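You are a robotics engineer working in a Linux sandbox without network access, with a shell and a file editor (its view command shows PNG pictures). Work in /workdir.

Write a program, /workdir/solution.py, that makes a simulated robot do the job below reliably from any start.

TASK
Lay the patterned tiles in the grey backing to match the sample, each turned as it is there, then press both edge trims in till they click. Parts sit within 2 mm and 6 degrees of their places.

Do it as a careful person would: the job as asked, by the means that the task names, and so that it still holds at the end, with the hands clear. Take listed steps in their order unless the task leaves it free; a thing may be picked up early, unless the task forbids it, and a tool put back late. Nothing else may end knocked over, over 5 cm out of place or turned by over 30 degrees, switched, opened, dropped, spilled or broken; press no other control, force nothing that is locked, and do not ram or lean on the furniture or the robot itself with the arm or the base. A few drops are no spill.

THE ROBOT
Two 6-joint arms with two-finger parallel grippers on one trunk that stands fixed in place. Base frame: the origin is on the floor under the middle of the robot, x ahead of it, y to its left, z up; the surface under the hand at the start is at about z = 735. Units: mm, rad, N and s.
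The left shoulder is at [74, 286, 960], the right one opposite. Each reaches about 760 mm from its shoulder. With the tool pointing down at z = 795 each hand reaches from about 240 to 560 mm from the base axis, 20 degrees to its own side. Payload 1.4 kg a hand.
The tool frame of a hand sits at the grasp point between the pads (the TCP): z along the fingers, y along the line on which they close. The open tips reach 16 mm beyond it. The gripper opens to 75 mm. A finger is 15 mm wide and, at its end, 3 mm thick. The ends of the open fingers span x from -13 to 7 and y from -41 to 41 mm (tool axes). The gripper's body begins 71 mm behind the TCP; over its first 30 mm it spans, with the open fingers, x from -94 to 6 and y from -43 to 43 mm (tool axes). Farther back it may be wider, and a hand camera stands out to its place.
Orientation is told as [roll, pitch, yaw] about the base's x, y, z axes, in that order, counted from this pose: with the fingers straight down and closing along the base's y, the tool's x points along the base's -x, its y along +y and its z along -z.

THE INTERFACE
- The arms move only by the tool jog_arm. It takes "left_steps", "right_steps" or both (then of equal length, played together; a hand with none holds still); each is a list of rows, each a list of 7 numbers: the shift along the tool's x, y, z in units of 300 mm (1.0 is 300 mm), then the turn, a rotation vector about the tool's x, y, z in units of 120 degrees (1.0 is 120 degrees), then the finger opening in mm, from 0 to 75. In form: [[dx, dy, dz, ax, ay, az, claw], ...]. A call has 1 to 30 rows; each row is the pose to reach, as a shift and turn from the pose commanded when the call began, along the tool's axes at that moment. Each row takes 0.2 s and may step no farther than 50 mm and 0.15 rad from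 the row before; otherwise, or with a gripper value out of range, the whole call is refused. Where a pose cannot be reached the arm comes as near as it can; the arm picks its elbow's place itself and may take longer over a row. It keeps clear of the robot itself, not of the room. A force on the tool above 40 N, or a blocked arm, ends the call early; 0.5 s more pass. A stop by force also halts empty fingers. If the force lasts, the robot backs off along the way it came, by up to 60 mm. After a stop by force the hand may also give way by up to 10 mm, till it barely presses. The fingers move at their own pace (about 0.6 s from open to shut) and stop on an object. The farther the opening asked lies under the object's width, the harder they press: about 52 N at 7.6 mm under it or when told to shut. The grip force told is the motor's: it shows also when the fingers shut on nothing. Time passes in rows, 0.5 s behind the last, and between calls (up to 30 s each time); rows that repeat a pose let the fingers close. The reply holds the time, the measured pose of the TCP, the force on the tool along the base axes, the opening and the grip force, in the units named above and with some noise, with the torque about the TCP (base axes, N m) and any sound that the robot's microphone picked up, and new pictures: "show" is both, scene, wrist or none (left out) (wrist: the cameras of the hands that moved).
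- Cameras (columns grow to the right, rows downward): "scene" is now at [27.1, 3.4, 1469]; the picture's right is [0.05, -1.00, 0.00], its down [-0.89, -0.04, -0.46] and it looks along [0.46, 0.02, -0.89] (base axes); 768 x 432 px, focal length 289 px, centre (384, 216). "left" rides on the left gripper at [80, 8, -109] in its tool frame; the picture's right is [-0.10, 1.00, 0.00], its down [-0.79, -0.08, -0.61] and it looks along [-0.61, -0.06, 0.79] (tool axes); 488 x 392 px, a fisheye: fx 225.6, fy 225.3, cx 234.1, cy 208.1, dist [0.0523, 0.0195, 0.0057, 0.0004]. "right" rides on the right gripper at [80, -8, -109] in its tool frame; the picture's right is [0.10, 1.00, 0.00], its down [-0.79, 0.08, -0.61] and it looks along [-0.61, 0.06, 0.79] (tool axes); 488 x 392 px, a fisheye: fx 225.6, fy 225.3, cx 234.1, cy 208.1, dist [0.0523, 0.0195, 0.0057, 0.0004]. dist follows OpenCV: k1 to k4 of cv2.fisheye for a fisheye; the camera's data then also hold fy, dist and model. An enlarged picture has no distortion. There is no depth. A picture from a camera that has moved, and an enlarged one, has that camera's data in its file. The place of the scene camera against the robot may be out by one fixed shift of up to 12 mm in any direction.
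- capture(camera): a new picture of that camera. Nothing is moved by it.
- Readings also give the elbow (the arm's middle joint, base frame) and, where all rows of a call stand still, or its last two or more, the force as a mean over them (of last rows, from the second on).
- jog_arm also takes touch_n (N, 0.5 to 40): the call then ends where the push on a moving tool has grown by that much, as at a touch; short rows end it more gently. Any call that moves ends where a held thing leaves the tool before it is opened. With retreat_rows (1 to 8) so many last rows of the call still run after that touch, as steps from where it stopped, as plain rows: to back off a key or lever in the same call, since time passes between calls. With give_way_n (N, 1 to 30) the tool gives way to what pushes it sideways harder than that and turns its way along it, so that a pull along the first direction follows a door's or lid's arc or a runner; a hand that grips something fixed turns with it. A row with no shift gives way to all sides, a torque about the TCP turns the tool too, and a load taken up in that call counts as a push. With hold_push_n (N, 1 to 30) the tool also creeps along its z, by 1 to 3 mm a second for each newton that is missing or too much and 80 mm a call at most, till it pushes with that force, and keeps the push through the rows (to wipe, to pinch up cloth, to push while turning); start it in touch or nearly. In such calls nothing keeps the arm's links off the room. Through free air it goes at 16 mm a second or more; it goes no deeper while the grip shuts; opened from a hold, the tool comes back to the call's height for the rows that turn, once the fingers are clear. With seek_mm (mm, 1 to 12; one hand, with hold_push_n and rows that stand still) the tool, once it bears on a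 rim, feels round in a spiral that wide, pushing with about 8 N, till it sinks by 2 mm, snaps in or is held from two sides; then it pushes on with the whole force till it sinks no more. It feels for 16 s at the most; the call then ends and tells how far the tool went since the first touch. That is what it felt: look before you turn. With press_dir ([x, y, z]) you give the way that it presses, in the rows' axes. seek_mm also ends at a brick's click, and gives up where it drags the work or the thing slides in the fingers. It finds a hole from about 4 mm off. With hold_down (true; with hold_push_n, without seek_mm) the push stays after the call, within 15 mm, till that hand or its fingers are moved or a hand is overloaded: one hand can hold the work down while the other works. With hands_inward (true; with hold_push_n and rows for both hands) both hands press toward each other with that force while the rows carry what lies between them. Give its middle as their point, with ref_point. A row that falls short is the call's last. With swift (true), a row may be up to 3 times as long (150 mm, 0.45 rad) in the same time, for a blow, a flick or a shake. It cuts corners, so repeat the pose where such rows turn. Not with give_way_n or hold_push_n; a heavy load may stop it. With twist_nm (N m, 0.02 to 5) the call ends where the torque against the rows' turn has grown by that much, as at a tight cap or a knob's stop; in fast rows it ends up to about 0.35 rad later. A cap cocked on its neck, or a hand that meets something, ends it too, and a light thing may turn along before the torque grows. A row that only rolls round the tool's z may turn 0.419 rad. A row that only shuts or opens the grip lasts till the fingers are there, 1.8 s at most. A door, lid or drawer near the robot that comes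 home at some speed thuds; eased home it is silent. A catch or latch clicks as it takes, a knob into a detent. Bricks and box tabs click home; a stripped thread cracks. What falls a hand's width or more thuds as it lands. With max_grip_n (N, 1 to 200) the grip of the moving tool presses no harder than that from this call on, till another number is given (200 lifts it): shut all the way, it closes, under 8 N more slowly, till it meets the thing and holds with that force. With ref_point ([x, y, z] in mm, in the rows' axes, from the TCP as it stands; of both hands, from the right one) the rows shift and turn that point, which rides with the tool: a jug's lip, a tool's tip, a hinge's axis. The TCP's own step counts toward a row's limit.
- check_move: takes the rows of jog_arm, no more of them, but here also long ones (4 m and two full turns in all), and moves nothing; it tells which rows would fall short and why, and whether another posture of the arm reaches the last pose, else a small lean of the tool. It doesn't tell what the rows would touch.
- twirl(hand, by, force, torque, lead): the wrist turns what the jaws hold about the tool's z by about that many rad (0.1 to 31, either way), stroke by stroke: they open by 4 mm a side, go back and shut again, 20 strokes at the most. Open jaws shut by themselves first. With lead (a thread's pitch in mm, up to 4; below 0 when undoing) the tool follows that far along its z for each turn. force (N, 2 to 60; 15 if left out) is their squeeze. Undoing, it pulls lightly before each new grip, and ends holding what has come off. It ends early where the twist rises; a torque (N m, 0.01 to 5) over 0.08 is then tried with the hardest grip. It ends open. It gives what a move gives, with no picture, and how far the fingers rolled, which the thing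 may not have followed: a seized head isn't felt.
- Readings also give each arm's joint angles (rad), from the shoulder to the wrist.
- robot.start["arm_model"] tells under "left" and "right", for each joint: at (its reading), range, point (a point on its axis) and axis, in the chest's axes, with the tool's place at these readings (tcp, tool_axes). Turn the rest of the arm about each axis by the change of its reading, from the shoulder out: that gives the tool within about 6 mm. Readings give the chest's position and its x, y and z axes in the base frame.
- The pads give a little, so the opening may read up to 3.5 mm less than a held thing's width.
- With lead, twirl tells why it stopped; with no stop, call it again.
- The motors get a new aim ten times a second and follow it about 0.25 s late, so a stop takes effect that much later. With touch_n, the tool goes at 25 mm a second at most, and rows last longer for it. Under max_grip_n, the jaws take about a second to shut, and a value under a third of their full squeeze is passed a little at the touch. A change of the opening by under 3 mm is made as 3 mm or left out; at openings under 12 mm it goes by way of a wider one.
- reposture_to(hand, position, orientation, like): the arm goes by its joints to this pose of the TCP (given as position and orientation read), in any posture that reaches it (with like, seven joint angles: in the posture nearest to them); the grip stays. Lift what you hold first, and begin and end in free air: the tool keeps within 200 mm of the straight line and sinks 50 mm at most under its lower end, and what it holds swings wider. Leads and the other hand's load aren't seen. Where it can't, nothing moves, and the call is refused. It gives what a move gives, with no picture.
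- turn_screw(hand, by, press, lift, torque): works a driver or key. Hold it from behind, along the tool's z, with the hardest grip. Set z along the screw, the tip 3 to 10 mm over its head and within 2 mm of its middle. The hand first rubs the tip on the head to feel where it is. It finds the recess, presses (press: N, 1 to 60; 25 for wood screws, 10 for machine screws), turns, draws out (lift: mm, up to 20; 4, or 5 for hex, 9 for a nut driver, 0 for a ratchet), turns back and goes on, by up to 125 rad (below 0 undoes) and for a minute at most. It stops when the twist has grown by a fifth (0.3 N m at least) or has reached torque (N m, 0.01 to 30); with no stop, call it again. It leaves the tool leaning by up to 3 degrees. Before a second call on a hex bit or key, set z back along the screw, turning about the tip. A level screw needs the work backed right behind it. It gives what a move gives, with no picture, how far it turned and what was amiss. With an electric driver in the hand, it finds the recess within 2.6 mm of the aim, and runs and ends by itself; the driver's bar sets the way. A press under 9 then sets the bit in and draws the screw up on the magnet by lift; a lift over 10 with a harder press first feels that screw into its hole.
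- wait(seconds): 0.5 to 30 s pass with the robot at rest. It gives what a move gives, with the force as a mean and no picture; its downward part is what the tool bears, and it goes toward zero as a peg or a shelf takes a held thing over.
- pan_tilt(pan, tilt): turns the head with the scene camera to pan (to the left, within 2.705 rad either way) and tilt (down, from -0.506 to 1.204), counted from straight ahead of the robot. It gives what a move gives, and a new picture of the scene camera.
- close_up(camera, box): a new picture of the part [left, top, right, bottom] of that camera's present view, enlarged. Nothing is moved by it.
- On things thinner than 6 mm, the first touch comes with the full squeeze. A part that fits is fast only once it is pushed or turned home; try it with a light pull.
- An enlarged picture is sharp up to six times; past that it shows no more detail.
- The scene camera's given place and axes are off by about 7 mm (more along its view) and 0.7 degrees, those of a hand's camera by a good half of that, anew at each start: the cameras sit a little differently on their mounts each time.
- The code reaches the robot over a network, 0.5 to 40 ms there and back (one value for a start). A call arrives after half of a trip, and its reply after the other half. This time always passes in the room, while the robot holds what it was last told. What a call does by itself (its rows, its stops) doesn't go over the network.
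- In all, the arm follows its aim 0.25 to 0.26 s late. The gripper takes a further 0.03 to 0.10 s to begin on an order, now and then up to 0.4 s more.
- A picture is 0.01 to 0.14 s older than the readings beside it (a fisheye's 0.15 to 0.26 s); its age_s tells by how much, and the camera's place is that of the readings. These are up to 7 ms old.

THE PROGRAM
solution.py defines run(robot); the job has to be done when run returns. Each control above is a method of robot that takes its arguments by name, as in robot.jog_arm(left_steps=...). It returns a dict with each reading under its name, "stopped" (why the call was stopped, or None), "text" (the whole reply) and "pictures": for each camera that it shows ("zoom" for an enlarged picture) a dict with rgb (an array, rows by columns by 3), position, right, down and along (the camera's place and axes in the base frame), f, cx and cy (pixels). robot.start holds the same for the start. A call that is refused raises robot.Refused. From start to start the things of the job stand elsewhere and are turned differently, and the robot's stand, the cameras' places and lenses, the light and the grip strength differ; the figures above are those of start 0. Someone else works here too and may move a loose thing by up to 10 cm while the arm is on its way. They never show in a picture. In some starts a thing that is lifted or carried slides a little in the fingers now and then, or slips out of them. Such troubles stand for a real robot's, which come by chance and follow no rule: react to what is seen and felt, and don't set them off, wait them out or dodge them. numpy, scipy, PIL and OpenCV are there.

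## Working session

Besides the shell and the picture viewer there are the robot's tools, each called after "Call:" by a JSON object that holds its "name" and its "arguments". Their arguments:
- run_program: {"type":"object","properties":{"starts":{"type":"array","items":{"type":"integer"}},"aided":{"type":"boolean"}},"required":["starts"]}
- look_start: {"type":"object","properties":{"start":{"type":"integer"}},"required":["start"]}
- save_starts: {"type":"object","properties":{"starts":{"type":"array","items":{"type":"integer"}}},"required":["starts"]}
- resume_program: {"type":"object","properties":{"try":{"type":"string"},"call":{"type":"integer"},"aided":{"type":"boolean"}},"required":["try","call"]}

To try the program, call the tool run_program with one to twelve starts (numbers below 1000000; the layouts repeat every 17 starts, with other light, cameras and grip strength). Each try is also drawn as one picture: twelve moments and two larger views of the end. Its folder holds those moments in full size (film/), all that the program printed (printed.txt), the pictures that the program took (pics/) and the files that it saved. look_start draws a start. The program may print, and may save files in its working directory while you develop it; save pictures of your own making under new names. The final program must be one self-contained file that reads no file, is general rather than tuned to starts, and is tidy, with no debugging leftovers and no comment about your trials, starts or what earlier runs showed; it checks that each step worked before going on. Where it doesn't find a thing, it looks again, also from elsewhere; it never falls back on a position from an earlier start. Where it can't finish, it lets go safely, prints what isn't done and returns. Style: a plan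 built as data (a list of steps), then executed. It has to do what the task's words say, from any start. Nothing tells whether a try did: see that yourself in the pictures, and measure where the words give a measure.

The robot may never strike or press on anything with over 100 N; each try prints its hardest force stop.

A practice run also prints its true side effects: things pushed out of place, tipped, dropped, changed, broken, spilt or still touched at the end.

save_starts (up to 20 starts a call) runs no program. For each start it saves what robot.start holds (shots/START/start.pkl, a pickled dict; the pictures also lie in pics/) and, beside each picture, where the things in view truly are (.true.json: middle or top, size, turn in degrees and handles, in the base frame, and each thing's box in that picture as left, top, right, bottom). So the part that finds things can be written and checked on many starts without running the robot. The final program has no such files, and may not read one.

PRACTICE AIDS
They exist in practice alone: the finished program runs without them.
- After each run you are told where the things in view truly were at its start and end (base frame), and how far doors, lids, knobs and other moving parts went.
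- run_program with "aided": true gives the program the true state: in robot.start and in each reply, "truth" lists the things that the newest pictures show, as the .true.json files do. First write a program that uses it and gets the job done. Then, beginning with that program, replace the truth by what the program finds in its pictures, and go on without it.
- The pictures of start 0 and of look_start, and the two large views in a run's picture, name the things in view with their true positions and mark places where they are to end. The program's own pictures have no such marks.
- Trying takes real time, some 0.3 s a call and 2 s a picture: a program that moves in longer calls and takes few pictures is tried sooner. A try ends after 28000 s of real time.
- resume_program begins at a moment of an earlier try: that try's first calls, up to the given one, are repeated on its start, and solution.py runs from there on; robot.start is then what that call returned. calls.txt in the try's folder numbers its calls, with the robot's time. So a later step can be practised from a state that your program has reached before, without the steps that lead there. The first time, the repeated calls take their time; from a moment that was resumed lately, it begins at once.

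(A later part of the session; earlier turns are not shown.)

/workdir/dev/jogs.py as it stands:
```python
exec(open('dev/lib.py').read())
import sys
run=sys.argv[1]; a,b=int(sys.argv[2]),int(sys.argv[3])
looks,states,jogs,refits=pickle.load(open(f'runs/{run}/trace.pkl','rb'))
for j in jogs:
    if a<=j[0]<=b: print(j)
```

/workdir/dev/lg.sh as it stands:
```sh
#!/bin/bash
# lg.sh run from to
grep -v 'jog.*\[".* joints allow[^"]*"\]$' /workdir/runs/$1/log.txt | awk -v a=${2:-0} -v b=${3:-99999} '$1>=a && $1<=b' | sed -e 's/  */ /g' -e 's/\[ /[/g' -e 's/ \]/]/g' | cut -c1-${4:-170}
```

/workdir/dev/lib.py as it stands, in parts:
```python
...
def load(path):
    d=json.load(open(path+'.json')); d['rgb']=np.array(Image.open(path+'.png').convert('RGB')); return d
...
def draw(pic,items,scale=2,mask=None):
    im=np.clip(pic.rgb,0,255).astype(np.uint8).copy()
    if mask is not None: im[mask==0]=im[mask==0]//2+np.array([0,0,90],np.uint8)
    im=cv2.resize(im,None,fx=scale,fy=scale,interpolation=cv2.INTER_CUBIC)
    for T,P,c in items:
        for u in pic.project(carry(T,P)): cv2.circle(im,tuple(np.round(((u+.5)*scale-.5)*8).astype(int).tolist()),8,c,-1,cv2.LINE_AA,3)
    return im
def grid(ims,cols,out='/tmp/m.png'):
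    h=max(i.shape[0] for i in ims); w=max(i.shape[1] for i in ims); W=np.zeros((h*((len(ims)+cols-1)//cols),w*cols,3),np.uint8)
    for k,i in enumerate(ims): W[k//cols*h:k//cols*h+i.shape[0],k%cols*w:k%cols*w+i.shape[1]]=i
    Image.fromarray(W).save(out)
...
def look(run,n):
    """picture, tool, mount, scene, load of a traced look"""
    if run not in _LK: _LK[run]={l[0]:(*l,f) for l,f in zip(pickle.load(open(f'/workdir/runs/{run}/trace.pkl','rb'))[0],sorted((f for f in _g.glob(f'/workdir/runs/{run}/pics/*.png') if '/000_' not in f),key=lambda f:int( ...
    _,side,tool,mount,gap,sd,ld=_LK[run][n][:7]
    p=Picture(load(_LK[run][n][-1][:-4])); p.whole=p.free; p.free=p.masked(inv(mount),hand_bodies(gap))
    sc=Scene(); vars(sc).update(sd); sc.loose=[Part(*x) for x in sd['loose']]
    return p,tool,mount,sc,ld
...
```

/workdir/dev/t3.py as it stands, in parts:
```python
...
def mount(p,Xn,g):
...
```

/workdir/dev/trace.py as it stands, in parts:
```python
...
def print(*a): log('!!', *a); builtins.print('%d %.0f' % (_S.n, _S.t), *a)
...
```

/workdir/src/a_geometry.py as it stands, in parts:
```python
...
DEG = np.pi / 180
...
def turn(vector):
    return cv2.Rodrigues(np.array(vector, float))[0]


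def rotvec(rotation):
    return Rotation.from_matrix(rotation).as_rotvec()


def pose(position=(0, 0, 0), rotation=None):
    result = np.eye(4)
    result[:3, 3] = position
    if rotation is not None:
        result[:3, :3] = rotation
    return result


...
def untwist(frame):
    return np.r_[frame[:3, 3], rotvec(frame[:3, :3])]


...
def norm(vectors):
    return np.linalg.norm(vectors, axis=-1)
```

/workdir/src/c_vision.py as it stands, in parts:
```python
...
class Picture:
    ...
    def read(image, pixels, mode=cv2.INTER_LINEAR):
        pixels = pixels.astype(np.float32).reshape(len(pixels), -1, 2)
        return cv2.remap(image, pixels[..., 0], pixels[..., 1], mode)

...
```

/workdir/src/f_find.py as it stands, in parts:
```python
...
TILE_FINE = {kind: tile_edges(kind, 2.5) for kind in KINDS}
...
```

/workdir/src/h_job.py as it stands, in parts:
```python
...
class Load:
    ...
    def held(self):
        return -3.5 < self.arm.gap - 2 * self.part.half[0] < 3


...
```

View /tmp/m.png

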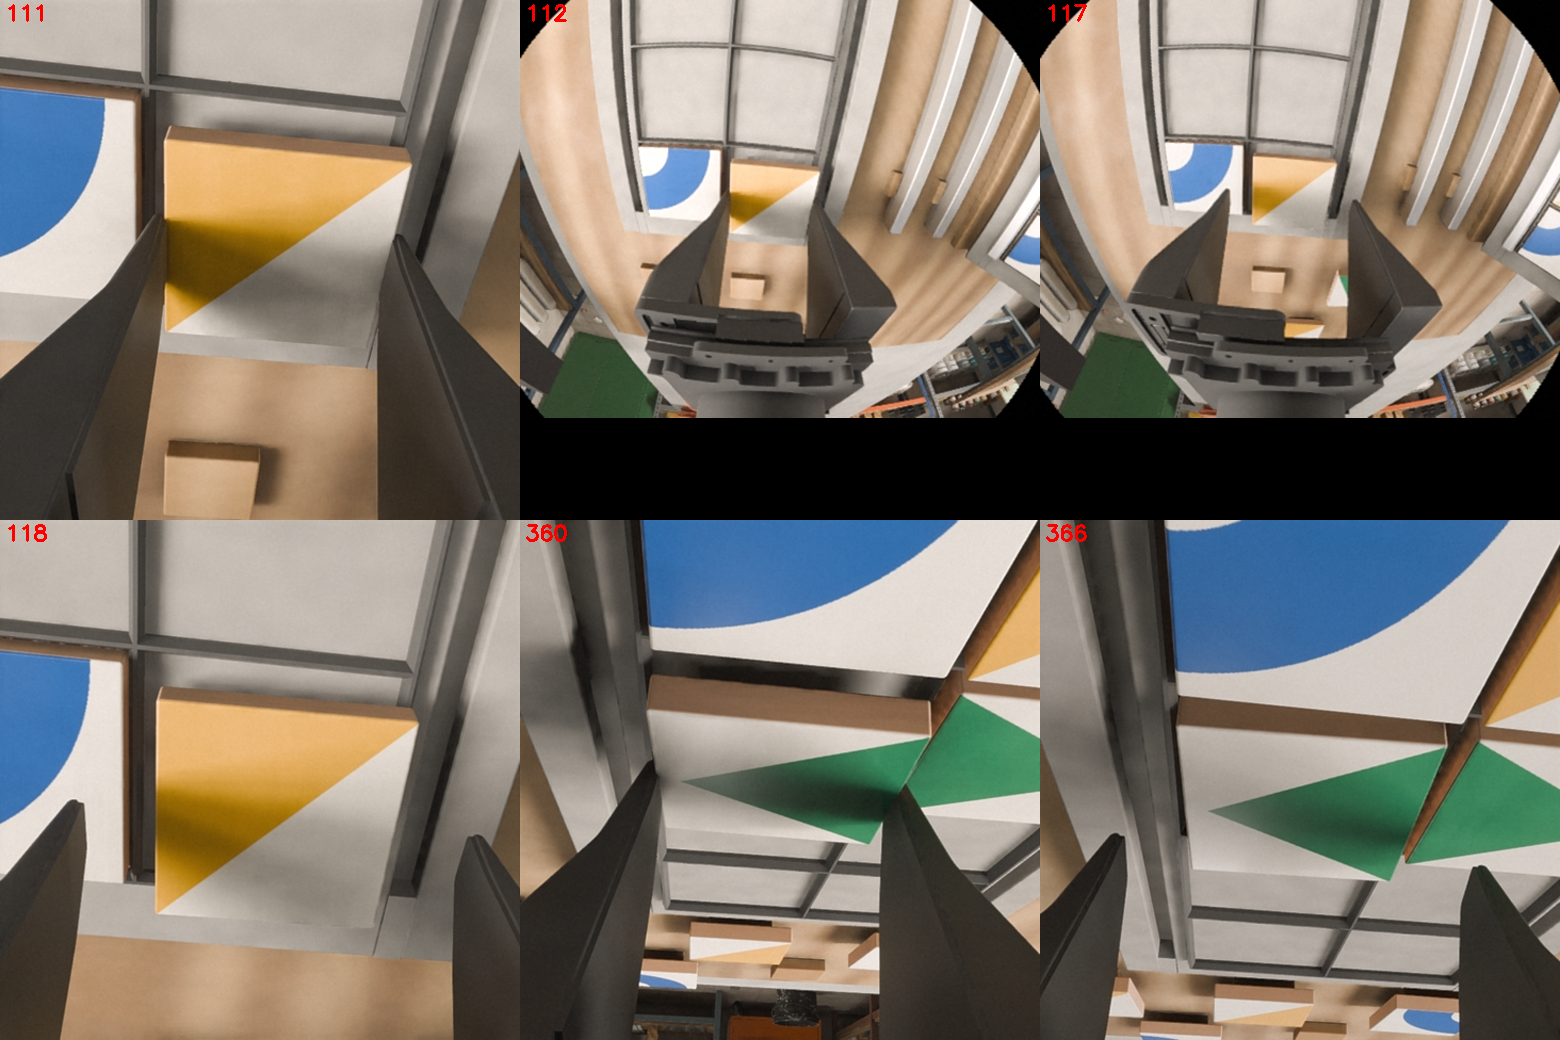

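```bash
cd /workdir; cat > dev/showfit.py <<'E'
exec(open('dev/lib.py').read())
run=sys.argv[1]; ims=[]
R={r[0]:r for r in pickle.load(open(f'runs/{run}/trace.pkl','rb'))[3]}
for n in sys.argv[3:]:
    n=int(n); p,tool,mount,sc,ld=look(run,n); _,k,f,s,g,sup=R[n]
    im=draw(p,[(f,TILE_FINE[k].points,(255,0,255)),(g,TILE_FINE[k].points,(255,0,0)),(g,TILE_FINE[k].points[::3]*(1,1,0)-Z*8,(0,255,255))],520/p.rgb.shape[1],p.free)
    cv2.putText(im,'%d %.2f'%(n,sup),(5,20),0,.7,(255,0,0),2); ims.append(im); print(n,p.rgb.shape,untwist(mount@g)/U)
grid(ims,int(sys.argv[2]))
E
python3 dev/showfit.py 014_start22 3 82 89 111 118 360 366
```

```text
82 (488, 488, 3) [  0.66   0.    12.65   1.24 179.5   -3.38]
89 (488, 488, 3) [  8.55  -5.32  -5.44  -0.29 177.84  -1.43]
111 (488, 488, 3) [  5.81  -3.56   0.74  -1.11 178.17   1.47]
118 (488, 488, 3) [  0.21   0.15  23.93   0.07 178.01   2.15]
360 (488, 488, 3) [   6.96   -0.02    8.93 -172.18   -1.98   47.39]
366 (488, 488, 3) [  11.85   -0.63   21.44 -173.84    0.67   40.49]
```

View /tmp/m.png

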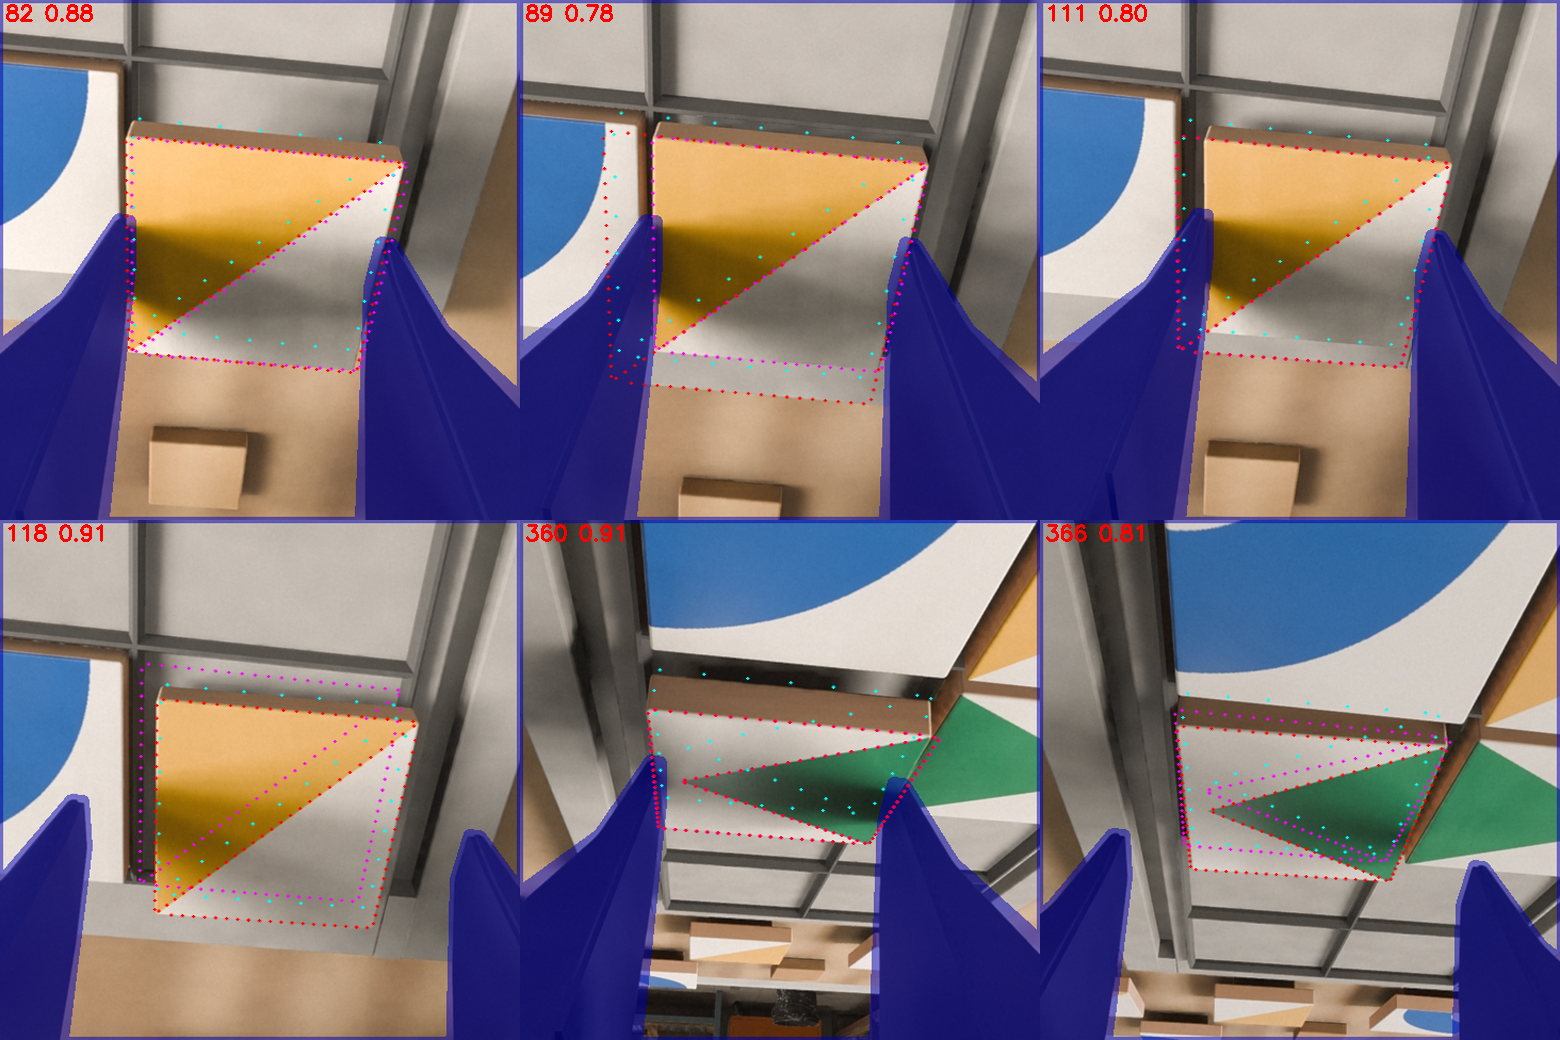

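```bash
cd /workdir; dev/lg.sh 014_start22 300 323; cat > /tmp/b.py <<'E'
exec(open('dev/lib.py').read())
run='014_start22'; ims=[]
R={r[0]:r for r in pickle.load(open(f'runs/{run}/trace.pkl','rb'))[3]}
for n in (max(k for k in R if k<320),323,331,360):
    p,tool,mount,sc,ld=look(run,n); _,k,f,s,g,sup=R[n]
    im=draw(p,[(f,TILE_FINE[k].points,(255,0,255)),(g,TILE_FINE[k].points,(255,0,0))],2,p.free)[250:750,150:900]
    cv2.putText(im,'%d %.2f'%(n,sup),(5,20),0,.7,(255,0,0),2); ims.append(im); print(n,p.rgb.shape,untwist(mount@g)/U)
grid(ims,2)
E
python3 /tmp/b.py
```

```text
 300 379 kit 0.87 n616 [0. 0.1 0.4 -0. -0. -0.1] 
 300 379 miss [-0.5 0.6 -0.3 0.1 0.1 0.1] xy 0.63
 301 381 TRUTH green patterned tile [438. 25. 769.] 90.0 0
 301 381 let go
 304 384 kit 0.89 n673 [0.1 0.2 -0.2 0.1 0. 0.1] 
 305 384 tile 1.00 g0 0.99 [0.3 -0.5 -0.3 0.1 -0. -0.4] F [1.3 -1. -0.3]
 305 384 miss [0.3 -0.5 -0.3 0.1 -0. -0.4] xy 0.69
 305 384 STEP lay the tile in row 2, column 3
 305 384 take green [110. -225. -2.] right pitch 30 cell 7 False
 309 398 tile 0.99 g0 0.93 [-0.3 0.8 0.3 0.4 0.7 -1.1] F [1. -0.4 0.7]
 311 401 tile 0.82 g0 0.56 [0.1 0.2 0. -0.1 0.2 0.1] F [0.2 -0.4 0.]
 317 406 tile 0.72 g0 0.42 [-0.7 0.2 -0.2 0. 0.3 -0.2] F [-0.4 0.2 -0.5]
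 317 406 close
 320 411 held gap 49.0 F [0.9 -0.3 -0.8]
 323 417 tile 0.88 g0 0.72 [3.9 -1. 2.4 1.1 -0.9 -1.3] F [0.8 -1.1 -0.1]
317 (488, 488, 3) [   4.79   -1.03   12.81 -173.76   -0.5    46.39]
323 (488, 488, 3) [   7.02   -0.01    8.81 -172.06   -2.09   47.36]
331 (488, 488, 3) [   6.43   -0.03    9.84 -172.64   -1.51   47.26]
360 (488, 488, 3) [   6.96   -0.02    8.93 -172.18   -1.98   47.39]
```

View /tmp/m.png

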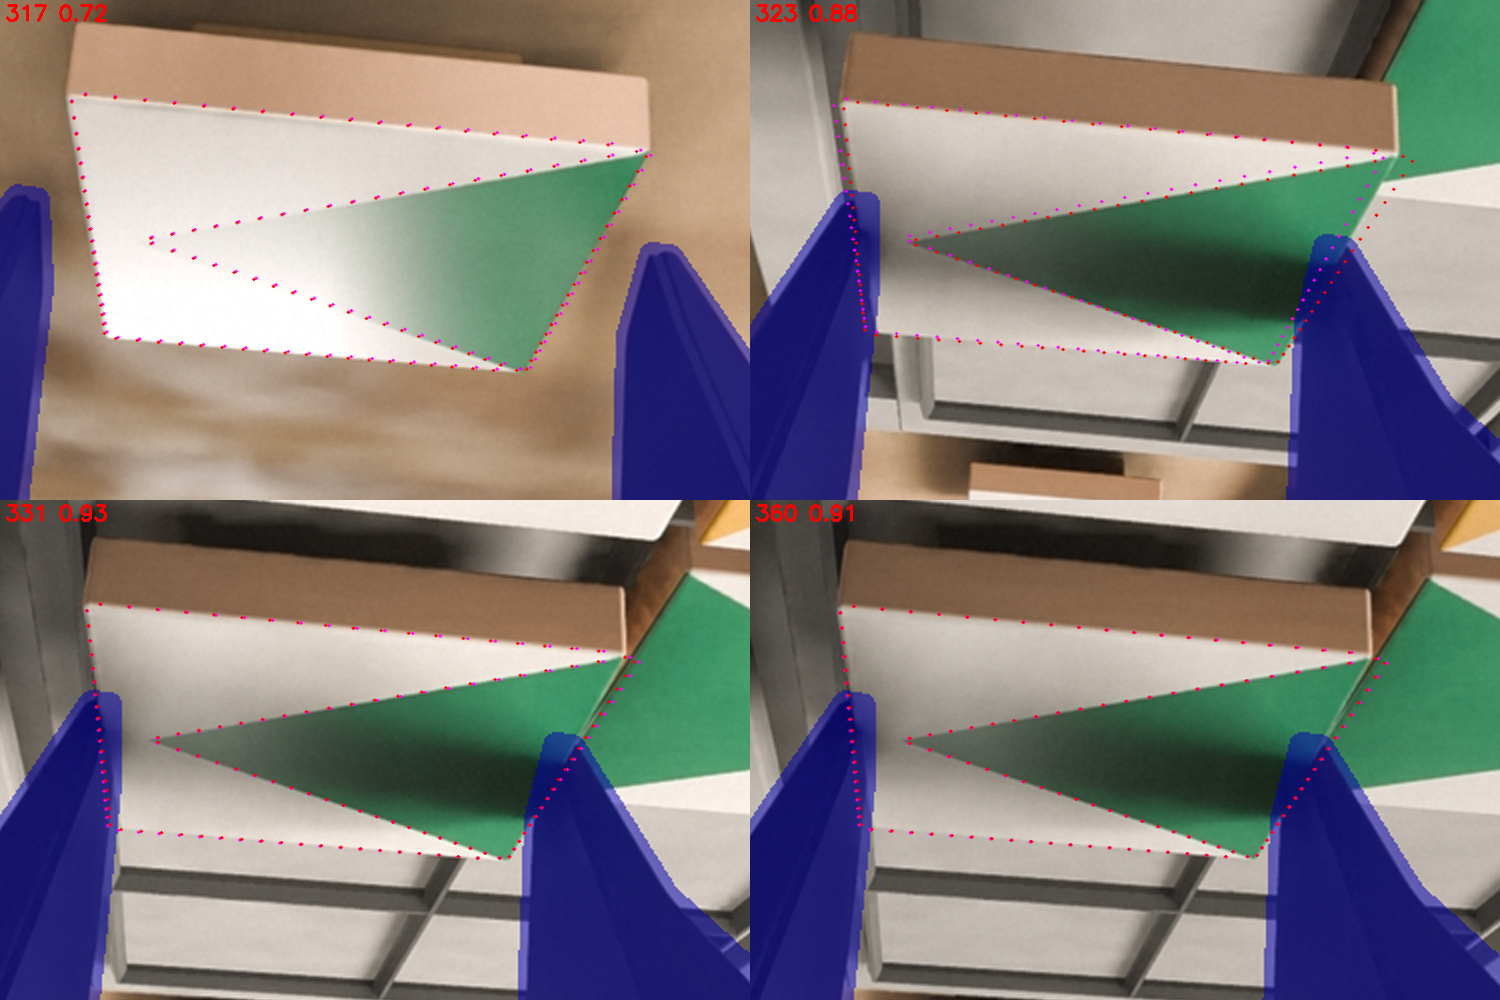

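```bash
cd /workdir; cat > dev/held.py <<'E'
exec(open('dev/lib.py').read())
def carried(run):
    looks,_,_,refits=pickle.load(open(f'runs/{run}/trace.pkl','rb'))
    L={l[0]:l for l in looks}; out=[]; last=None; cur=None
    for n,k,f,s,g,sup in refits:
        if n not in L: continue
        l=L[n]
        if l[6] is None: last=(n,k,l[3]@g,sup); cur=None
        else:
            if cur is None: cur=dict(run=run,side=l[1],pre=last,held=[]); out.append(cur)
            cur['held'].append((n,l[3]@g,sup))
    return out
def squared(H):
    """in-hand pose after the jaws close"""
    R=H[:3,:3]; ax=R[:,np.argmax(np.abs(R[1]))]; ax=ax*np.sign(ax[1])
    c=np.cross(ax,Y); R=turn(c/max(norm(c),1e-9)*np.arcsin(norm(c)))@R
    return pose(H[:3,3]*(1,0,1),R)
def diff(H,S): return np.r_[H[:3,3]-S[:3,3],rotvec(H[:3,:3]@S[:3,:3].T)/DEG]
if __name__=='__main__':
  np.set_printoptions(precision=1,formatter={'float':'{:5.1f}'.format})
  A=[]
  for s in range(17,29):
    for c in carried(f'014_start{s}'):
        S=squared(c['pre'][2]); D=np.array([diff(h[1],S) for h in c['held']]); sup=np.array([h[2] for h in c['held']])
        pitch=np.degrees(np.arctan2(S[0,2],-S[2,2]))
        print(s,c['side'][0],'%3d'%c['pre'][0],c['pre'][1][0],'%.2f'%c['pre'][3],'%4.0f'%pitch,'n%2d'%len(D),'%.2f'%sup.mean(),np.median(D,0),'%.1f'%np.abs(D-np.median(D,0))[:,:3].max())
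E
python3 dev/held.py
```

```text
17 r  40 b 1.00    0 n 2 0.92 [  0.6   0.2  -1.4   0.0   0.6   0.2] 0.2
17 r  68 y 0.88    0 n 4 0.88 [  0.8  -0.2  -4.8   0.5   1.6   0.4] 0.0
17 r 109 y 0.93    0 n 4 0.90 [  0.9   0.3   0.2  -0.6   0.8  -0.4] 7.7
17 r 146 b 0.99  -10 n 2 0.89 [  0.2   0.2  -0.4  -0.4   0.1  -0.6] 0.0
17 r 181 g 1.00   -0 n 4 0.99 [  1.2   0.1  -0.1  -0.3   0.3  -0.0] 0.1
17 l 219 g 0.91  -10 n 2 0.93 [  0.4   0.0  -2.4  -0.4   0.0   0.5] 0.0
17 l 256 y 1.00    0 n 4 0.97 [  0.0   0.2  -0.5  -0.4  -0.1   0.1] 0.2
17 l 296 b 1.00   -0 n 4 0.98 [  0.0   0.1  -0.1  -0.1   0.1  -0.0] 0.3
17 l 329 b 1.00    0 n 2 0.94 [  0.1  -0.0  -0.7   0.3   0.2  -0.0] 0.0
17 l 358 y 0.98    0 n 3 0.99 [  0.3   0.2  -0.6  -0.2   0.4   0.4] 0.3
18 r  44 b 1.00   -0 n 4 0.93 [  0.3   0.1  -0.5  -0.0   0.4   0.3] 0.1
18 r  83 y 0.88    1 n 2 0.93 [  1.6  -0.1  -0.8   0.2  -1.8   0.1] 0.1
18 r 113 y 0.97    0 n 4 0.84 [ -0.4   0.2  -2.7   0.4   0.3   0.2] 0.0
18 r 152 b 1.00   -0 n 2 0.91 [  0.5   0.1  -0.3   0.4  -2.6   0.2] 0.0
18 r 180 g 1.00    0 n 4 0.99 [  0.5   0.1   2.0   0.3  -1.8   0.0] 0.2
18 l 219 g 1.00    0 n 2 0.96 [ -0.1  -0.1  -0.2  -0.2   0.2  -0.2] 0.0
18 l 247 y 1.00    0 n 5 0.75 [ -0.2  -0.1  -3.3  -0.2   0.3  -0.2] 14.9
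18 l 290 b 1.00    0 n 2 0.88 [  0.4  -0.0  -2.4  -0.1   0.3   0.2] 0.1
18 l 320 b 1.00    0 n 2 0.97 [  0.6  -0.0   0.1  -0.2   0.0   0.1] 0.0
18 l 350 y 0.99   -0 n 2 0.99 [  0.8   0.2   0.4   0.2   0.6   0.3] 0.2
19 r  38 b 0.92   -0 n 2 0.89 [  0.1   0.0  -0.0   0.3   0.0  -0.0] 0.1
19 r  63 y 1.00  -10 n 2 0.92 [  1.0  -0.3  -1.6   0.3   0.8   0.2] 0.0
19 r  92 y 0.80  -10 n 4 0.79 [  0.5   0.2  -0.7   0.8  -0.0   0.5] 0.1
19 l 134 b 1.00   -0 n 2 0.94 [  2.9   0.1   1.8   0.2  -2.1   0.2] 0.1
19 r 173 g 0.90  -20 n 2 0.96 [ -0.6   0.1   0.1  -0.4  -0.2  -0.2] 0.2
19 l 201 g 0.82    1 n 3 1.00 [  0.0  -0.0   1.0   0.3   0.5   0.3] 0.1
19 l 236 y 1.00    0 n 3 0.77 [  0.9   0.0  -1.9  -1.0  -0.1  -0.5] 0.2
19 l 272 b 0.99   -0 n 3 0.90 [  0.1   0.0   0.1   0.1   0.3   0.2] 0.2
19 l 307 b 0.89  -10 n 4 0.84 [  2.1  -0.2  -2.8  -0.2   1.5  -0.7] 0.1
19 l 346 y 0.78    0 n 2 0.98 [  0.2   0.2  -0.5  -0.0   0.3  -0.0] 0.4
20 r  39 b 0.88  -10 n 8 0.94 [  0.3   0.1  -1.8  -0.0   0.5   0.3] 0.6
20 r  99 y 0.83  -20 n 4 0.92 [  1.2  -0.5  -2.8  -0.2   0.9   0.3] 0.1
20 r 139 y 0.90  -20 n 2 0.89 [  0.8  -0.4  -1.7  -0.1   0.5   0.2] 0.0
20 l 174 b 0.82  -20 n 4 0.81 [  1.6  -0.0   1.9  -0.1   0.0  -0.3] 0.1
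20 l 220 g 0.99   -0 n 4 0.84 [  0.1   0.0  -0.5   0.5  -0.1   0.2] 0.1
20 l 281 g 0.84    0 n 3 0.77 [  1.6  -0.2  -1.3  -1.5  -0.3  -0.8] 0.2
20 l 317 y 0.97   -0 n 2 0.92 [  0.8   0.3  -3.5  -0.3  -0.1   0.0] 0.3
20 l 347 b 0.96    0 n 2 0.94 [  0.3  -0.0  -0.7   0.1   0.2  -0.1] 0.0
20 l 374 b 1.00    0 n 2 0.96 [ -0.0  -0.0  -1.4  -0.4  -0.1  -0.1] 0.0
20 l 404 y 0.97    0 n 2 0.99 [  0.1   0.1  -0.9   0.2   0.0   0.2] 0.3
21 r  39 b 0.94    0 n 3 0.94 [  0.6  -0.0  -1.0  -0.3   0.5  -0.3] 0.9
21 r  74 y 0.80    1 n 4 0.83 [  0.9   0.0  -2.6   0.1   0.5  -0.2] 0.4
21 r 115 y 0.84   -0 n 2 0.81 [  1.4  -0.1  -2.0  -0.2   1.0  -0.5] 0.0
21 r 145 b 0.96  -10 n 2 0.84 [  0.2   0.1  -0.3  -0.1  -0.1  -0.1] 0.0
21 r 168 g 0.96  -10 n 4 0.95 [ -0.8   0.1  -1.8  -0.9  -0.3  -0.5] 0.4
21 l 205 g 0.91  -10 n 2 0.99 [ -0.0  -0.0  -0.0   0.2  -0.0   0.5] 0.0
21 l 235 y 1.00    0 n26 0.73 [ -3.1  -1.8   5.1  -1.0  -0.7  -0.7] 15.3
21 l 432 y 0.99  -10 n10 0.83 [  0.7  -0.3  -1.2   0.6   0.4  -0.2] 9.6
22 r  39 b 0.85   -0 n 3 0.93 [  0.8  -0.0  -0.6  -0.3   0.3  -0.5] 1.3
22 r  76 y 0.83    0 n 7 0.85 [  4.8  -3.3 -11.0   0.4  -1.5   0.4] 11.0
22 r 180 y 1.00  -10 n 2 0.92 [  0.9  -0.4  -0.7  -0.1   0.1  -1.0] 0.1
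22 r 209 y 0.82    0 n 2 0.80 [  0.2   0.0  -0.6   0.5  -0.2   0.2] 0.1
22 r 237 b 0.94   10 n 3 0.93 [  0.6   0.0  -1.8   0.1   0.9  -0.0] 0.3
22 l 274 g 0.94  -10 n 4 0.99 [ -0.1  -0.0  -0.4  -0.1   0.2  -0.2] 0.6
22 r 317 g 0.72  -30 n 6 0.90 [  2.2  -0.0  -3.9   1.8   0.9   0.9] 1.0
23 r  44 b 0.89  -10 n 3 0.95 [  0.5  -0.0  -0.6   0.5   0.3   0.5] 0.1
23 r  77 y 0.85  -19 n 3 0.92 [  1.6  -0.4  -3.5   0.1   1.0   0.6] 0.0
23 r 114 y 0.91  -19 n 3 0.90 [  1.7   0.5  -3.7  -0.7   1.2  -0.6] 0.2
23 l 202 y 1.00    0 n 2 0.90 [ -0.5   0.2  -1.0  -0.0  -0.3   0.1] 0.1
23 l 230 b 0.83  -20 n 3 0.87 [  0.5   0.5  -2.3   0.4   0.7   0.5] 0.2
23 r 311 g 0.87  -40 n 8 0.23 [  3.2  -6.7  -6.9  -0.1   0.0  -0.2] 14.1
24 r  39 b 0.92    0 n 4 0.94 [  0.3   0.1  -0.5  -0.4   0.4   0.0] 1.2
24 r  82 y 0.80   -0 n22 0.86 [  3.2  -2.3 -10.2   0.3  -1.1   0.3] 9.7
24 r 277 y 1.00    0 n 2 0.97 [ -0.1  -0.1  -1.3   0.0   0.1   0.3] 0.0
24 r 308 y 0.81    0 n 3 0.81 [  0.4   0.1  -0.0   0.6  -0.1   0.4] 0.0
24 r 337 b 0.95   -0 n 2 0.82 [  0.6   0.0  -1.8   0.3  -0.0   0.0] 0.0
24 l 370 g 0.94  -10 n 4 1.00 [ -0.0  -0.0  -0.2  -0.2  -0.1   0.1] 0.7
24 r 414 g 0.90  -10 n 2 0.99 [ -0.3  -0.1   0.4  -0.5   0.1   0.0] 0.0
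24 l 445 y 1.00    0 n 4 0.80 [  1.1  -0.0  -1.6  -0.5  -0.4  -0.6] 0.3
24 l 492 b 0.78  -10 n 6 0.85 [  0.0  -0.0  -0.3   0.3   0.1   0.4] 0.1
24 l 542 b 0.89    0 n 2 0.96 [  0.2  -0.1   0.5   0.2   0.1  -0.2] 0.1
24 l 574 y 0.85    0 n 3 0.96 [  0.9   0.2  -4.6   0.2   0.2  -0.1] 0.3
25 r  42 b 0.96    0 n 4 0.92 [  0.6   0.1  -2.6   0.1   0.6   0.1] 0.5
25 r 138 b 1.00    0 n 4 0.99 [ -0.4   0.0   2.6   1.3   0.1  -0.2] 0.2
25 r 181 y 0.81    0 n 4 0.86 [  0.5  -0.0  -0.8   0.5   0.2   0.1] 0.4
25 r 220 y 0.83    0 n 3 0.85 [  0.8  -0.0  -0.8   0.6   0.3  -0.0] 0.1
25 r 254 b 1.00   -0 n 3 0.85 [  0.1   0.0  -1.3   0.4  -0.1  -0.1] 0.3
25 r 292 g 0.93   -0 n 2 0.99 [ -0.0   0.1   0.9  -0.1  -0.1  -0.2] 0.1
25 l 315 g 0.93    0 n 3 0.98 [ -0.1  -0.1  -1.3   0.1   0.0  -0.0] 0.1
25 l 348 y 0.89   -0 n 3 1.00 [  0.0   0.2  -1.5  -0.2  -0.3   0.1] 0.3
25 l 377 b 1.00    0 n 4 0.99 [ -0.9  -0.0  -0.6  -0.2  -0.0   0.4] 0.4
25 l 415 b 0.98    0 n 3 0.98 [  0.1  -0.1  -0.6   0.1   0.1   0.2] 0.0
25 l 448 y 0.94    0 n 2 0.99 [  0.0   0.2  -1.1   0.1   0.2   0.2] 0.4
26 r  39 b 1.00   -0 n 3 1.00 [  0.4  -0.0  -0.3   0.1   0.2   0.1] 0.1
26 r  70 y 0.91    1 n 2 0.94 [  1.5  -0.1  -2.0  -0.0   1.2   0.0] 0.0
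26 r  96 y 0.94    0 n 2 0.91 [  0.8  -0.2  -1.3   1.0   0.9   0.4] 0.0
26 l 126 b 1.00    0 n 3 0.95 [ -1.4   0.1  -1.8   0.4   0.0  -0.1] 0.1
26 r 163 g 1.00   10 n 3 0.96 [ -0.4  -0.1   0.1   0.3  -0.3  -0.1] 0.1
26 l 204 g 1.00   -0 n 2 0.98 [ -0.3  -0.0  -1.2   0.6   0.1   0.3] 0.0
26 l 232 y 0.96    0 n 3 0.89 [  1.1  -0.1  -0.5   0.2   0.9  -0.1] 0.5
26 l 266 b 1.00   -0 n 2 1.00 [  0.7   0.1   0.3   0.2   0.1   0.3] 0.2
26 l 293 b 0.93    0 n 2 0.92 [  0.8  -0.1  -3.8  -0.6   1.2  -0.4] 0.2
26 l 321 y 0.99    0 n 2 0.99 [  0.3   0.1  -0.0   0.0   0.2   0.1] 0.4
27 r  36 b 1.00    0 n 4 0.99 [ -0.0  -0.0  -0.7   0.3   0.3   0.3] 0.1
27 r  74 y 1.00   -0 n 3 0.98 [  0.7  -0.1  -0.2   0.4  -1.4   0.1] 0.1
27 r 112 y 0.94   -0 n 3 0.83 [  1.2   0.1  -0.6   1.1   0.3   0.2] 0.1
27 l 151 b 1.00   -0 n 3 1.00 [  1.0   0.0  -0.8   0.8   0.4   0.2] 0.2
27 r 183 g 0.92  -10 n 2 0.95 [ -0.9   0.1  -0.6  -0.8  -0.2  -0.2] 0.1
27 l 212 g 0.98   10 n 2 1.00 [ -1.0  -0.1   2.5   0.2   2.6   0.2] 0.0
27 l 239 y 0.78   -0 n 4 0.99 [ -0.0   0.2  -0.1  -0.7  -0.3  -0.1] 0.4
27 l 281 b 1.00    0 n 2 0.90 [  0.7  -0.1  -1.2  -0.1   0.3  -0.1] 0.1
27 l 307 b 0.87    0 n 3 0.94 [ -0.0   0.0  -0.6   0.2  -0.0   0.1] 0.2
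27 l 339 y 0.89    0 n 3 1.00 [  0.1   0.2  -0.4  -0.3   0.5   0.2] 0.7
28 r  39 b 0.96    0 n 2 0.94 [  0.3  -0.1  -0.7   0.4   0.3   0.0] 0.0
28 r  64 y 0.92    1 n 3 0.94 [  0.1  -0.3  -2.2   0.2   0.8  -0.1] 0.1
28 l  96 y 0.92    0 n 4 0.90 [  0.4   0.2  -0.4  -0.3   0.1  -0.5] 0.1
28 r 131 b 0.97    0 n 3 0.94 [ -0.1   0.0  -0.7   0.0   0.0  -0.3] 0.1
28 r 163 g 1.00    0 n 2 1.00 [ -1.1   0.1  -3.9  -0.4  -0.2  -0.2] 0.0
28 l 196 g 1.00    0 n 3 1.00 [  0.1  -0.1  -0.2   0.4   0.0  -0.4] 0.1
28 r 224 y 0.98    0 n 3 0.95 [  0.3   0.1  -0.4  -0.3   0.2  -0.0] 0.1
28 l 261 b 0.96    0 n 4 0.96 [  0.1  -0.0  -0.3   0.3   0.5  -0.2] 0.3
28 l 304 b 1.00   -0 n 2 0.96 [ -0.0  -0.1  -0.3   0.0   0.1   0.0] 0.0
28 l 332 y 0.96    0 n 2 0.99 [  0.0   0.0   1.0  -0.1  -0.0  -0.0] 0.3
```

```bash
cd /workdir; python3 dev/jogs.py 014_start22 361 390; for s in 23 24 25 21; do echo == $s; grep -n -B4 -A4 NUDGED runs/014_start$s/log.txt | grep -E 'miss|NUDGED|TRUTH|!!' | sed -e 's/  */ /g' | cut -c1-120 | head -20; done
```

```text
(362, 'right', 4, [492.8, 24.5, 790.3], array([-0.4,  0.4, -0.9]), 57.0)
(363, 'right', 4, [493.2, 24.2, 799.0], array([-0.2, -0.5, -0.8]), 57.0)
(364, 'right', 4, [492.2, 23.9, 797.1], array([ 1. ,  1.5, -0.3]), 75.0)
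(367, 'right', 4, [493.2, 20.0, 798.0], array([ 2.3,  1.6, -0.3]), 23.9)
(368, 'right', 4, [493.9, 18.2, 792.1], array([0.2, 0.9, 0.3]), 23.9)
(369, 'right', 2, [493.4, 18.3, 791.1], array([-1.5, -0.1, -0.1]), 23.9)
(370, 'right', 6, [493.3, 18.7, 789.6], array([-0.3, -0.9,  5.5]), 23.6)
(371, 'right', 6, [494.4, 17.5, 789.9], array([1.2, 0.8, 2.9]), 23.9)
(372, 'right', 3, [494.6, 17.2, 789.7], array([-2.3, -0.4,  3.1]), 23.6)
(373, 'right', 3, [494.6, 17.0, 789.7], array([-2.7, -0.3,  2.6]), 23.9)
(374, 'right', 3, [494.6, 16.5, 789.3], array([-4.8, -1.7,  1.4]), 23.9)
(375, 'right', 4, [496.0, 18.7, 792.8], array([ 3.5,  1.6, -0.2]), 23.9)
(376, 'right', 4, [495.1, 17.7, 799.0], array([1. , 1.1, 0. ]), 23.9)
(377, 'right', 4, [494.4, 17.6, 798.2], array([ 1.5,  1.3, -0.6]), 75.0)
(380, 'right', 4, [494.8, 16.2, 795.6], array([0.3, 0.4, 0.6]), 23.9)
(381, 'right', 3, [494.1, 17.1, 791.0], array([-0.3,  0.2, -0.5]), 23.9)
(382, 'right', 6, [494.8, 18.1, 789.9], array([-0.9, -0.3,  3. ]), 23.9)
(383, 'right', 6, [496.4, 16.8, 790.1], array([1.1, 0.3, 2.1]), 23.9)
(384, 'right', 3, [496.4, 16.6, 789.8], array([1.9, 0.6, 1.5]), 23.6)
(385, 'right', 3, [497.0, 14.6, 790.2], array([5.5, 3. , 0.4]), 23.9)
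(386, 'right', 3, [496.6, 14.7, 789.4], array([1. , 0.7, 1.8]), 23.9)
(387, 'right', 3, [496.3, 14.8, 790.4], array([ 4.9,  2.3, -0.6]), 23.9)
(388, 'right', 4, [495.5, 14.8, 799.5], array([ 0. ,  1.5, -0.9]), 23.9)
(389, 'right', 4, [497.1, 15.4, 803.1], array([-1. , -0.8,  0.2]), 75.0)
== 23
90- 139 182 miss [ 1.7 -0.3 2. 0.1 -4.6 -0.6] xy 2.11
91: 148 193 NUDGED
94- 152 195 miss [ 1.6 -0.3 2.3 0.1 -4.6 -0.7] xy 1.94
95: 161 206 NUDGED
98- 165 208 miss [ 1.8 -0.3 2.2 0.1 -4.4 -0.6] xy 2.13
99: 173 218 NUDGED
102- 177 221 miss [ 1.8 -0.3 2.2 0. -4.4 -0.6] xy 2.15
103: 186 231 NUDGED
104- 186 231 !! lay the tile in row 1, column 2: the yellow tile does not go into its cell
107- 192 242 scan right [ -75. -103. 139.] missing {} loose 10
143- 255 312 miss [-1.4 -0.3 2. -0.2 4.7 0.6] xy 1.76
144: 265 323 NUDGED
147- 269 326 miss [-1.4 -0.6 2. -0.2 4.7 0.5] xy 1.70
148: 277 335 NUDGED
151- 281 338 miss [-1.3 -0.8 1.9 -0.2 4.7 0.5] xy 1.64
152: 289 347 NUDGED
155- 293 350 miss [-0.3 -0.5 -0. -0.1 0.3 0.2] xy 0.62
== 24
131- 216 244 miss [ 3.5 3.1 4.1 -0.4 0.2 0.9] xy 3.91
132: 224 254 NUDGED
135- 228 257 miss [ 1.8 2.7 4. -0.2 0.1 0.4] xy 2.91
136- 234 264 TRUTH yellow patterned tile [ 444. -133. 771.] -91.0 5
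137: 237 267 NUDGED
140- 241 270 miss [ 0.7 2.4 2.1 4.2 0.1 -0.9] xy 2.82
141: 250 280 NUDGED
144- 254 283 miss [ 0.4 2.4 2. 4. 0.3 -0.9] xy 2.87
145: 263 293 NUDGED
146- 263 293 !! lay the tile in row 2, column 1: the yellow tile does not go into its cell
149- 269 304 scan right [ 31. -106. 137.] missing {} loose 11
== 25
52- 72 121 miss [ 1.1 -0.8 2.1 0.1 -4.6 -1.1] xy 1.66
53: 81 131 NUDGED
56- 85 134 miss [ 0.9 -0.5 1.9 0.1 -4.7 -1. ] xy 1.47
57: 95 145 NUDGED
60- 99 147 miss [ 1. -0.4 1.8 0.1 -4.7 -0.8] xy 1.41
61: 110 159 NUDGED
64- 114 162 miss [ 1. -0.2 2.1 -0. -4.6 -0.5] xy 1.30
65: 123 171 NUDGED
66- 123 171 !! lay the tile in row 1, column 1: the blue tile does not go into its cell
69- 129 182 scan right [ -23. -109. 138.] missing {} loose 12
273- 465 552 miss [-7.7 3.1 10.4 -0.2 0.2 -0.2] xy 7.76
274: 473 562 NUDGED
277- 477 565 miss [ 0.4 0.4 -0.2 -0.2 -0.1 -0.3] xy 0.55
== 21
235- 376 441 miss [-0.9 -2.2 2.3 -4.7 1.1 -2.8] xy 3.56
236: 384 452 NUDGED
239- 388 454 miss [-0.9 -1.8 2.1 -4.7 0.7 -2.5] xy 3.01
240: 395 463 NUDGED
243- 399 466 miss [-0.9 -1.6 1.9 -4.7 0.5 -2.3] xy 2.78
244: 406 475 NUDGED
247- 410 477 miss [-0.9 -1.5 1.9 -4.6 0.8 -2.4] xy 2.64
248: 419 488 NUDGED
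249- 419 488 !! lay the tile in row 1, column 4: the yellow tile does not go into its cell
252- 425 498 scan left [-25. 56. 138.] missing {} loose 6
```

```bash
cd /workdir; cat > /tmp/c.py <<'E'
exec(open('dev/held.py').read().split("if __name__")[0])
np.set_printoptions(precision=1,formatter={'float':'{:5.1f}'.format})
A=[]
for s in range(17,29):
    run=f'014_start{s}'
    looks,_,jogs,refits=pickle.load(open(f'runs/{run}/trace.pkl','rb')); L={l[0]:l for l in looks}
    for c in carried(run):
        n=c['pre'][0]; before=[j for j in jogs if j[0]<n and j[1]==c['side']][-1]; after=[j for j in jogs if j[0]>n and j[5]<52][0]
        d=np.array(after[3])-before[3]
        S=squared(c['pre'][2]); D=np.array([diff(h[1],S) for h in c['held']]); sup=np.array([h[2] for h in c['held']]); m=np.median(D,0)
        up=L[n][2][:3,:3]@m[:3]
        A.append((d[2],up[2],sup.mean(),c['pre'][3]))
        if abs(up[2]+d[2])>1.5: print(s,n,c['pre'][1][0],'%.2f %.2f'%(c['pre'][3],sup.mean()),'arm',d,'tile',up,m[3:], c['held'][0][0])
A=np.array(A); g=(A[:,2]>.93)&(A[:,3]>.93); print(np.corrcoef(A[g,0],A[g,1]),g.sum(),(A[g,0]+A[g,1]).mean(),(A[g,0]+A[g,1]).std(),A[:,0].mean(),A[:,0].std())
E
python3 /tmp/c.py
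```

```text
17 68 y 0.88 0.88 arm [ -1.6  -0.3  -2.3] tile [ -0.9  -0.1   4.8] [  0.5   1.6   0.4] 73
19 307 b 0.89 0.84 arm [  0.4  -0.5   0.0] tile [ -2.5  -0.3   2.4] [ -0.2   1.5  -0.7] 312
20 99 y 0.83 0.92 arm [  0.2  -1.0   0.0] tile [ -2.1  -0.3   2.2] [ -0.2   0.9   0.3] 104
21 74 y 0.80 0.83 arm [ -0.4  -0.7  -0.8] tile [  0.1   0.9   2.6] [  0.1   0.5  -0.2] 80
21 115 y 0.84 0.81 arm [ -0.6  -0.2   0.6] tile [  0.1   1.4   2.0] [ -0.2   1.0  -0.5] 121
21 235 y 1.00 0.73 arm [  0.8   0.8  -2.3] tile [  3.1  -1.8  -5.1] [ -1.0  -0.7  -0.7] 241
22 76 y 0.83 0.85 arm [  0.0  -0.3   0.2] tile [  2.8  -4.9  11.1] [  0.4  -1.5   0.4] 82
22 317 g 0.72 0.90 arm [ -0.2  -0.2  -0.3] tile [ -3.9  -0.0   2.2] [  1.8   0.9   0.9] 323
23 77 y 0.85 0.92 arm [  0.4  -1.1  -1.1] tile [ -2.8  -0.2   2.7] [  0.1   1.0   0.6] 83
23 114 y 0.91 0.90 arm [ -0.9  -0.6  -0.6] tile [ -0.7  -2.8   2.8] [ -0.7   1.2  -0.6] 119
23 230 b 0.83 0.87 arm [  0.6   1.1  -0.4] tile [  0.4   1.3   2.0] [  0.4   0.7   0.5] 235
23 311 g 0.87 0.23 arm [ -5.8  -1.9  -6.9] tile [  6.7  -6.9   3.1] [ -0.1   0.0  -0.2] 317
24 82 y 0.80 0.86 arm [ -1.2   1.0  -2.8] tile [ -2.0   3.4  10.1] [  0.3  -1.1   0.3] 88
24 445 y 1.00 0.80 arm [ -0.2   0.2   0.1] tile [ -1.1  -0.0   1.6] [ -0.5  -0.4  -0.6] 450
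25 138 b 1.00 0.99 arm [ -1.4   1.0  30.7] tile [  0.4  -0.2  -2.5] [  1.3   0.1  -0.2] 143
26 293 b 0.93 0.92 arm [ -0.2   1.6  -2.3] tile [ -0.8  -0.1   3.8] [ -0.6   1.2  -0.4] 298
27 212 g 0.98 1.00 arm [  0.4  -0.1   0.0] tile [ -0.1  -0.5  -2.6] [  0.2   2.6   0.2] 216
[[  1.0  -0.5]
 [ -0.5   1.0]] 41 0.7745329740539398 4.367512956277165 -0.2424778761061965 3.144901909348217
```

```bash
cd /workdir; cat > /tmp/c.py <<'E'
exec(open('dev/lib.py').read())
np.set_printoptions(precision=1,formatter={'float':'{:5.1f}'.format})
for name,test in (('release',lambda a,b: a[5]<52 and a[5]>45 and 55<b[5]<59),('close',lambda a,b: a[5]>60 and 45<b[5]<52)):
  A=[]
  for s in range(17,29):
    run=f'014_start{s}'
    looks,_,jogs,refits=pickle.load(open(f'runs/{run}/trace.pkl','rb')); LN=np.array([l[0] for l in looks])
    for i in range(1,len(jogs)):
        if jogs[i-1][1]==jogs[i][1] and test(jogs[i-1],jogs[i]):
            n=LN[LN<jogs[i][0]].max(); before=[j for j in jogs if j[0]<n][-1]; k=len([j for j in jogs if n<j[0]<=jogs[i][0]])
            d=np.array(jogs[i][3])-before[3]; A.append((s,n,k,*d,*before[4],*before[3]))
  A=np.array(A); h=norm(A[:,3:5]); print(name,len(A),'xy pct',np.percentile(h,[50,75,90,97,100]),'z',np.percentile(A[:,5],[0,10,50,90,100]))
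  for k in (1,2): print(k,(A[:,2]==k).sum(),np.percentile(h[A[:,2]==k],[50,90]))
  print(A[np.argsort(-h)[:12]])
E
python3 /tmp/c.py; grep -n -A3 -B3 '^113' runs/014_start22/calls.txt | head; ls runs/014_start22 runs/014_start22/pics | head -20
```

```text
release 111 xy pct [  0.7   1.3   2.5   3.1   3.6] z [ -5.4  -1.8  -0.2   1.1   2.5]
1 96 [  0.6   2.1]
2 15 [  1.7   3.4]
[[ 25.0  66.0   2.0  -2.8  -2.3  -4.2   1.0  -0.2  -0.8 340.6 -82.3 790.7]
 [ 26.0 217.0   1.0   3.4  -1.0   1.6   1.1  -0.3  -0.2 391.5 120.5 789.6]
 [ 24.0 592.0   2.0  -0.2   3.5  -1.0  -0.1  -0.4  -0.6 444.4  86.8 792.2]
 [ 18.0  67.0   2.0  -1.0  -3.1  -4.6   2.4   0.7  -1.0 339.5 -33.3 791.3]
 [ 18.0  98.0   1.0   2.0   2.0   2.1   0.7   0.7  -0.3 392.9 -34.6 791.6]
 [ 18.0 363.0   1.0   0.2   2.8  -0.1  -0.2  -0.2  -0.5 393.9 176.8 788.9]
 [ 24.0 525.0   2.0   2.7  -0.5  -1.9   0.3   0.5  -0.2 441.3  31.7 790.6]
 [ 22.0 191.0   2.0  -2.6  -0.7  -5.4  -0.4   0.3  -0.2 496.2 -86.5 789.4]
 [ 18.0 303.0   1.0   2.6  -0.5   0.8  -0.3   0.6   0.3 386.2 116.9 790.2]
 [ 19.0 113.0   1.0   1.6   2.1   1.2  -0.5  -1.2  -0.1 382.7  84.5 796.0]
 [ 26.0 185.0   2.0   0.3   2.6  -4.5  -0.2   0.0  -0.5 341.0 123.3 797.5]
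 [ 26.0 332.0   1.0  -0.6   2.4   0.6  -0.2  -0.5   0.0 393.0 231.2 788.3]]
close 113 xy pct [  0.8   1.2   1.7   3.0   6.1] z [ -6.9  -2.0  -0.3   0.4   2.1]
1 98 [  0.7   1.5]
2 15 [  2.3   3.3]
[[ 23.0 311.0   2.0  -5.8  -1.9  -6.9  -1.0  -0.4  -0.9 575.2 -98.0 779.8]
 [ 24.0 574.0   2.0  -3.2   1.0  -4.1  -0.2   0.1  -0.3 527.2 204.3 773.7]
 [ 26.0 126.0   2.0  -2.4   2.2  -1.7   1.7   0.4  -1.3 431.3 440.9 773.5]
 [ 28.0 163.0   2.0  -2.8  -1.0  -4.4  -0.5  -0.9  -0.6 473.5 -198.2 777.4]
 [ 23.0 202.0   2.0   0.4   2.9  -1.3   2.4  -1.7   0.0 437.4  63.6 789.0]
 [ 19.0 134.0   2.0   2.9   0.2   2.0  -1.0  -0.8   0.0 480.8 440.2 775.6]
 [ 18.0 247.0   2.0  -0.9   2.3  -2.7   0.6   0.1  -1.5 386.0 300.1 773.7]
 [ 20.0 174.0   1.0  -0.5  -2.3   2.1  -0.2   0.0   0.6 387.9 -102.9 781.5]
 [ 18.0 113.0   2.0   0.8  -2.2  -2.3  -0.3   0.2   0.3 386.3 -150.7 772.6]
 [ 20.0 404.0   1.0  -1.2   1.4  -1.3  -0.1   0.5   0.1 481.5 355.7 774.0]
 [ 25.0  42.0   1.0  -1.7   0.5  -1.9   2.1   1.7  -0.5 293.8 -201.0 772.6]
 [ 20.0 317.0   1.0  -1.5  -0.9  -2.3  -3.1  -0.9   0.8 572.6 355.9 774.0]]
110-110 163.9 s jog_arm
111-111 163.9 s close_up
112-112 164.0 s capture
113:113 165.0 s jog_arm
114-114 166.3 s jog_arm
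115-115 167.8 s jog_arm
116-116 169.2 s jog_arm
runs/014_start22:
calls.txt
film
film.png
log.txt
pics
printed.txt
solution.py
trace.pkl

runs/014_start22/pics:
000_left.json
000_left.png
000_right.json
000_right.png
000_scene.json
000_scene.png
004_zoom.json
004_zoom.png
005_left.json
```

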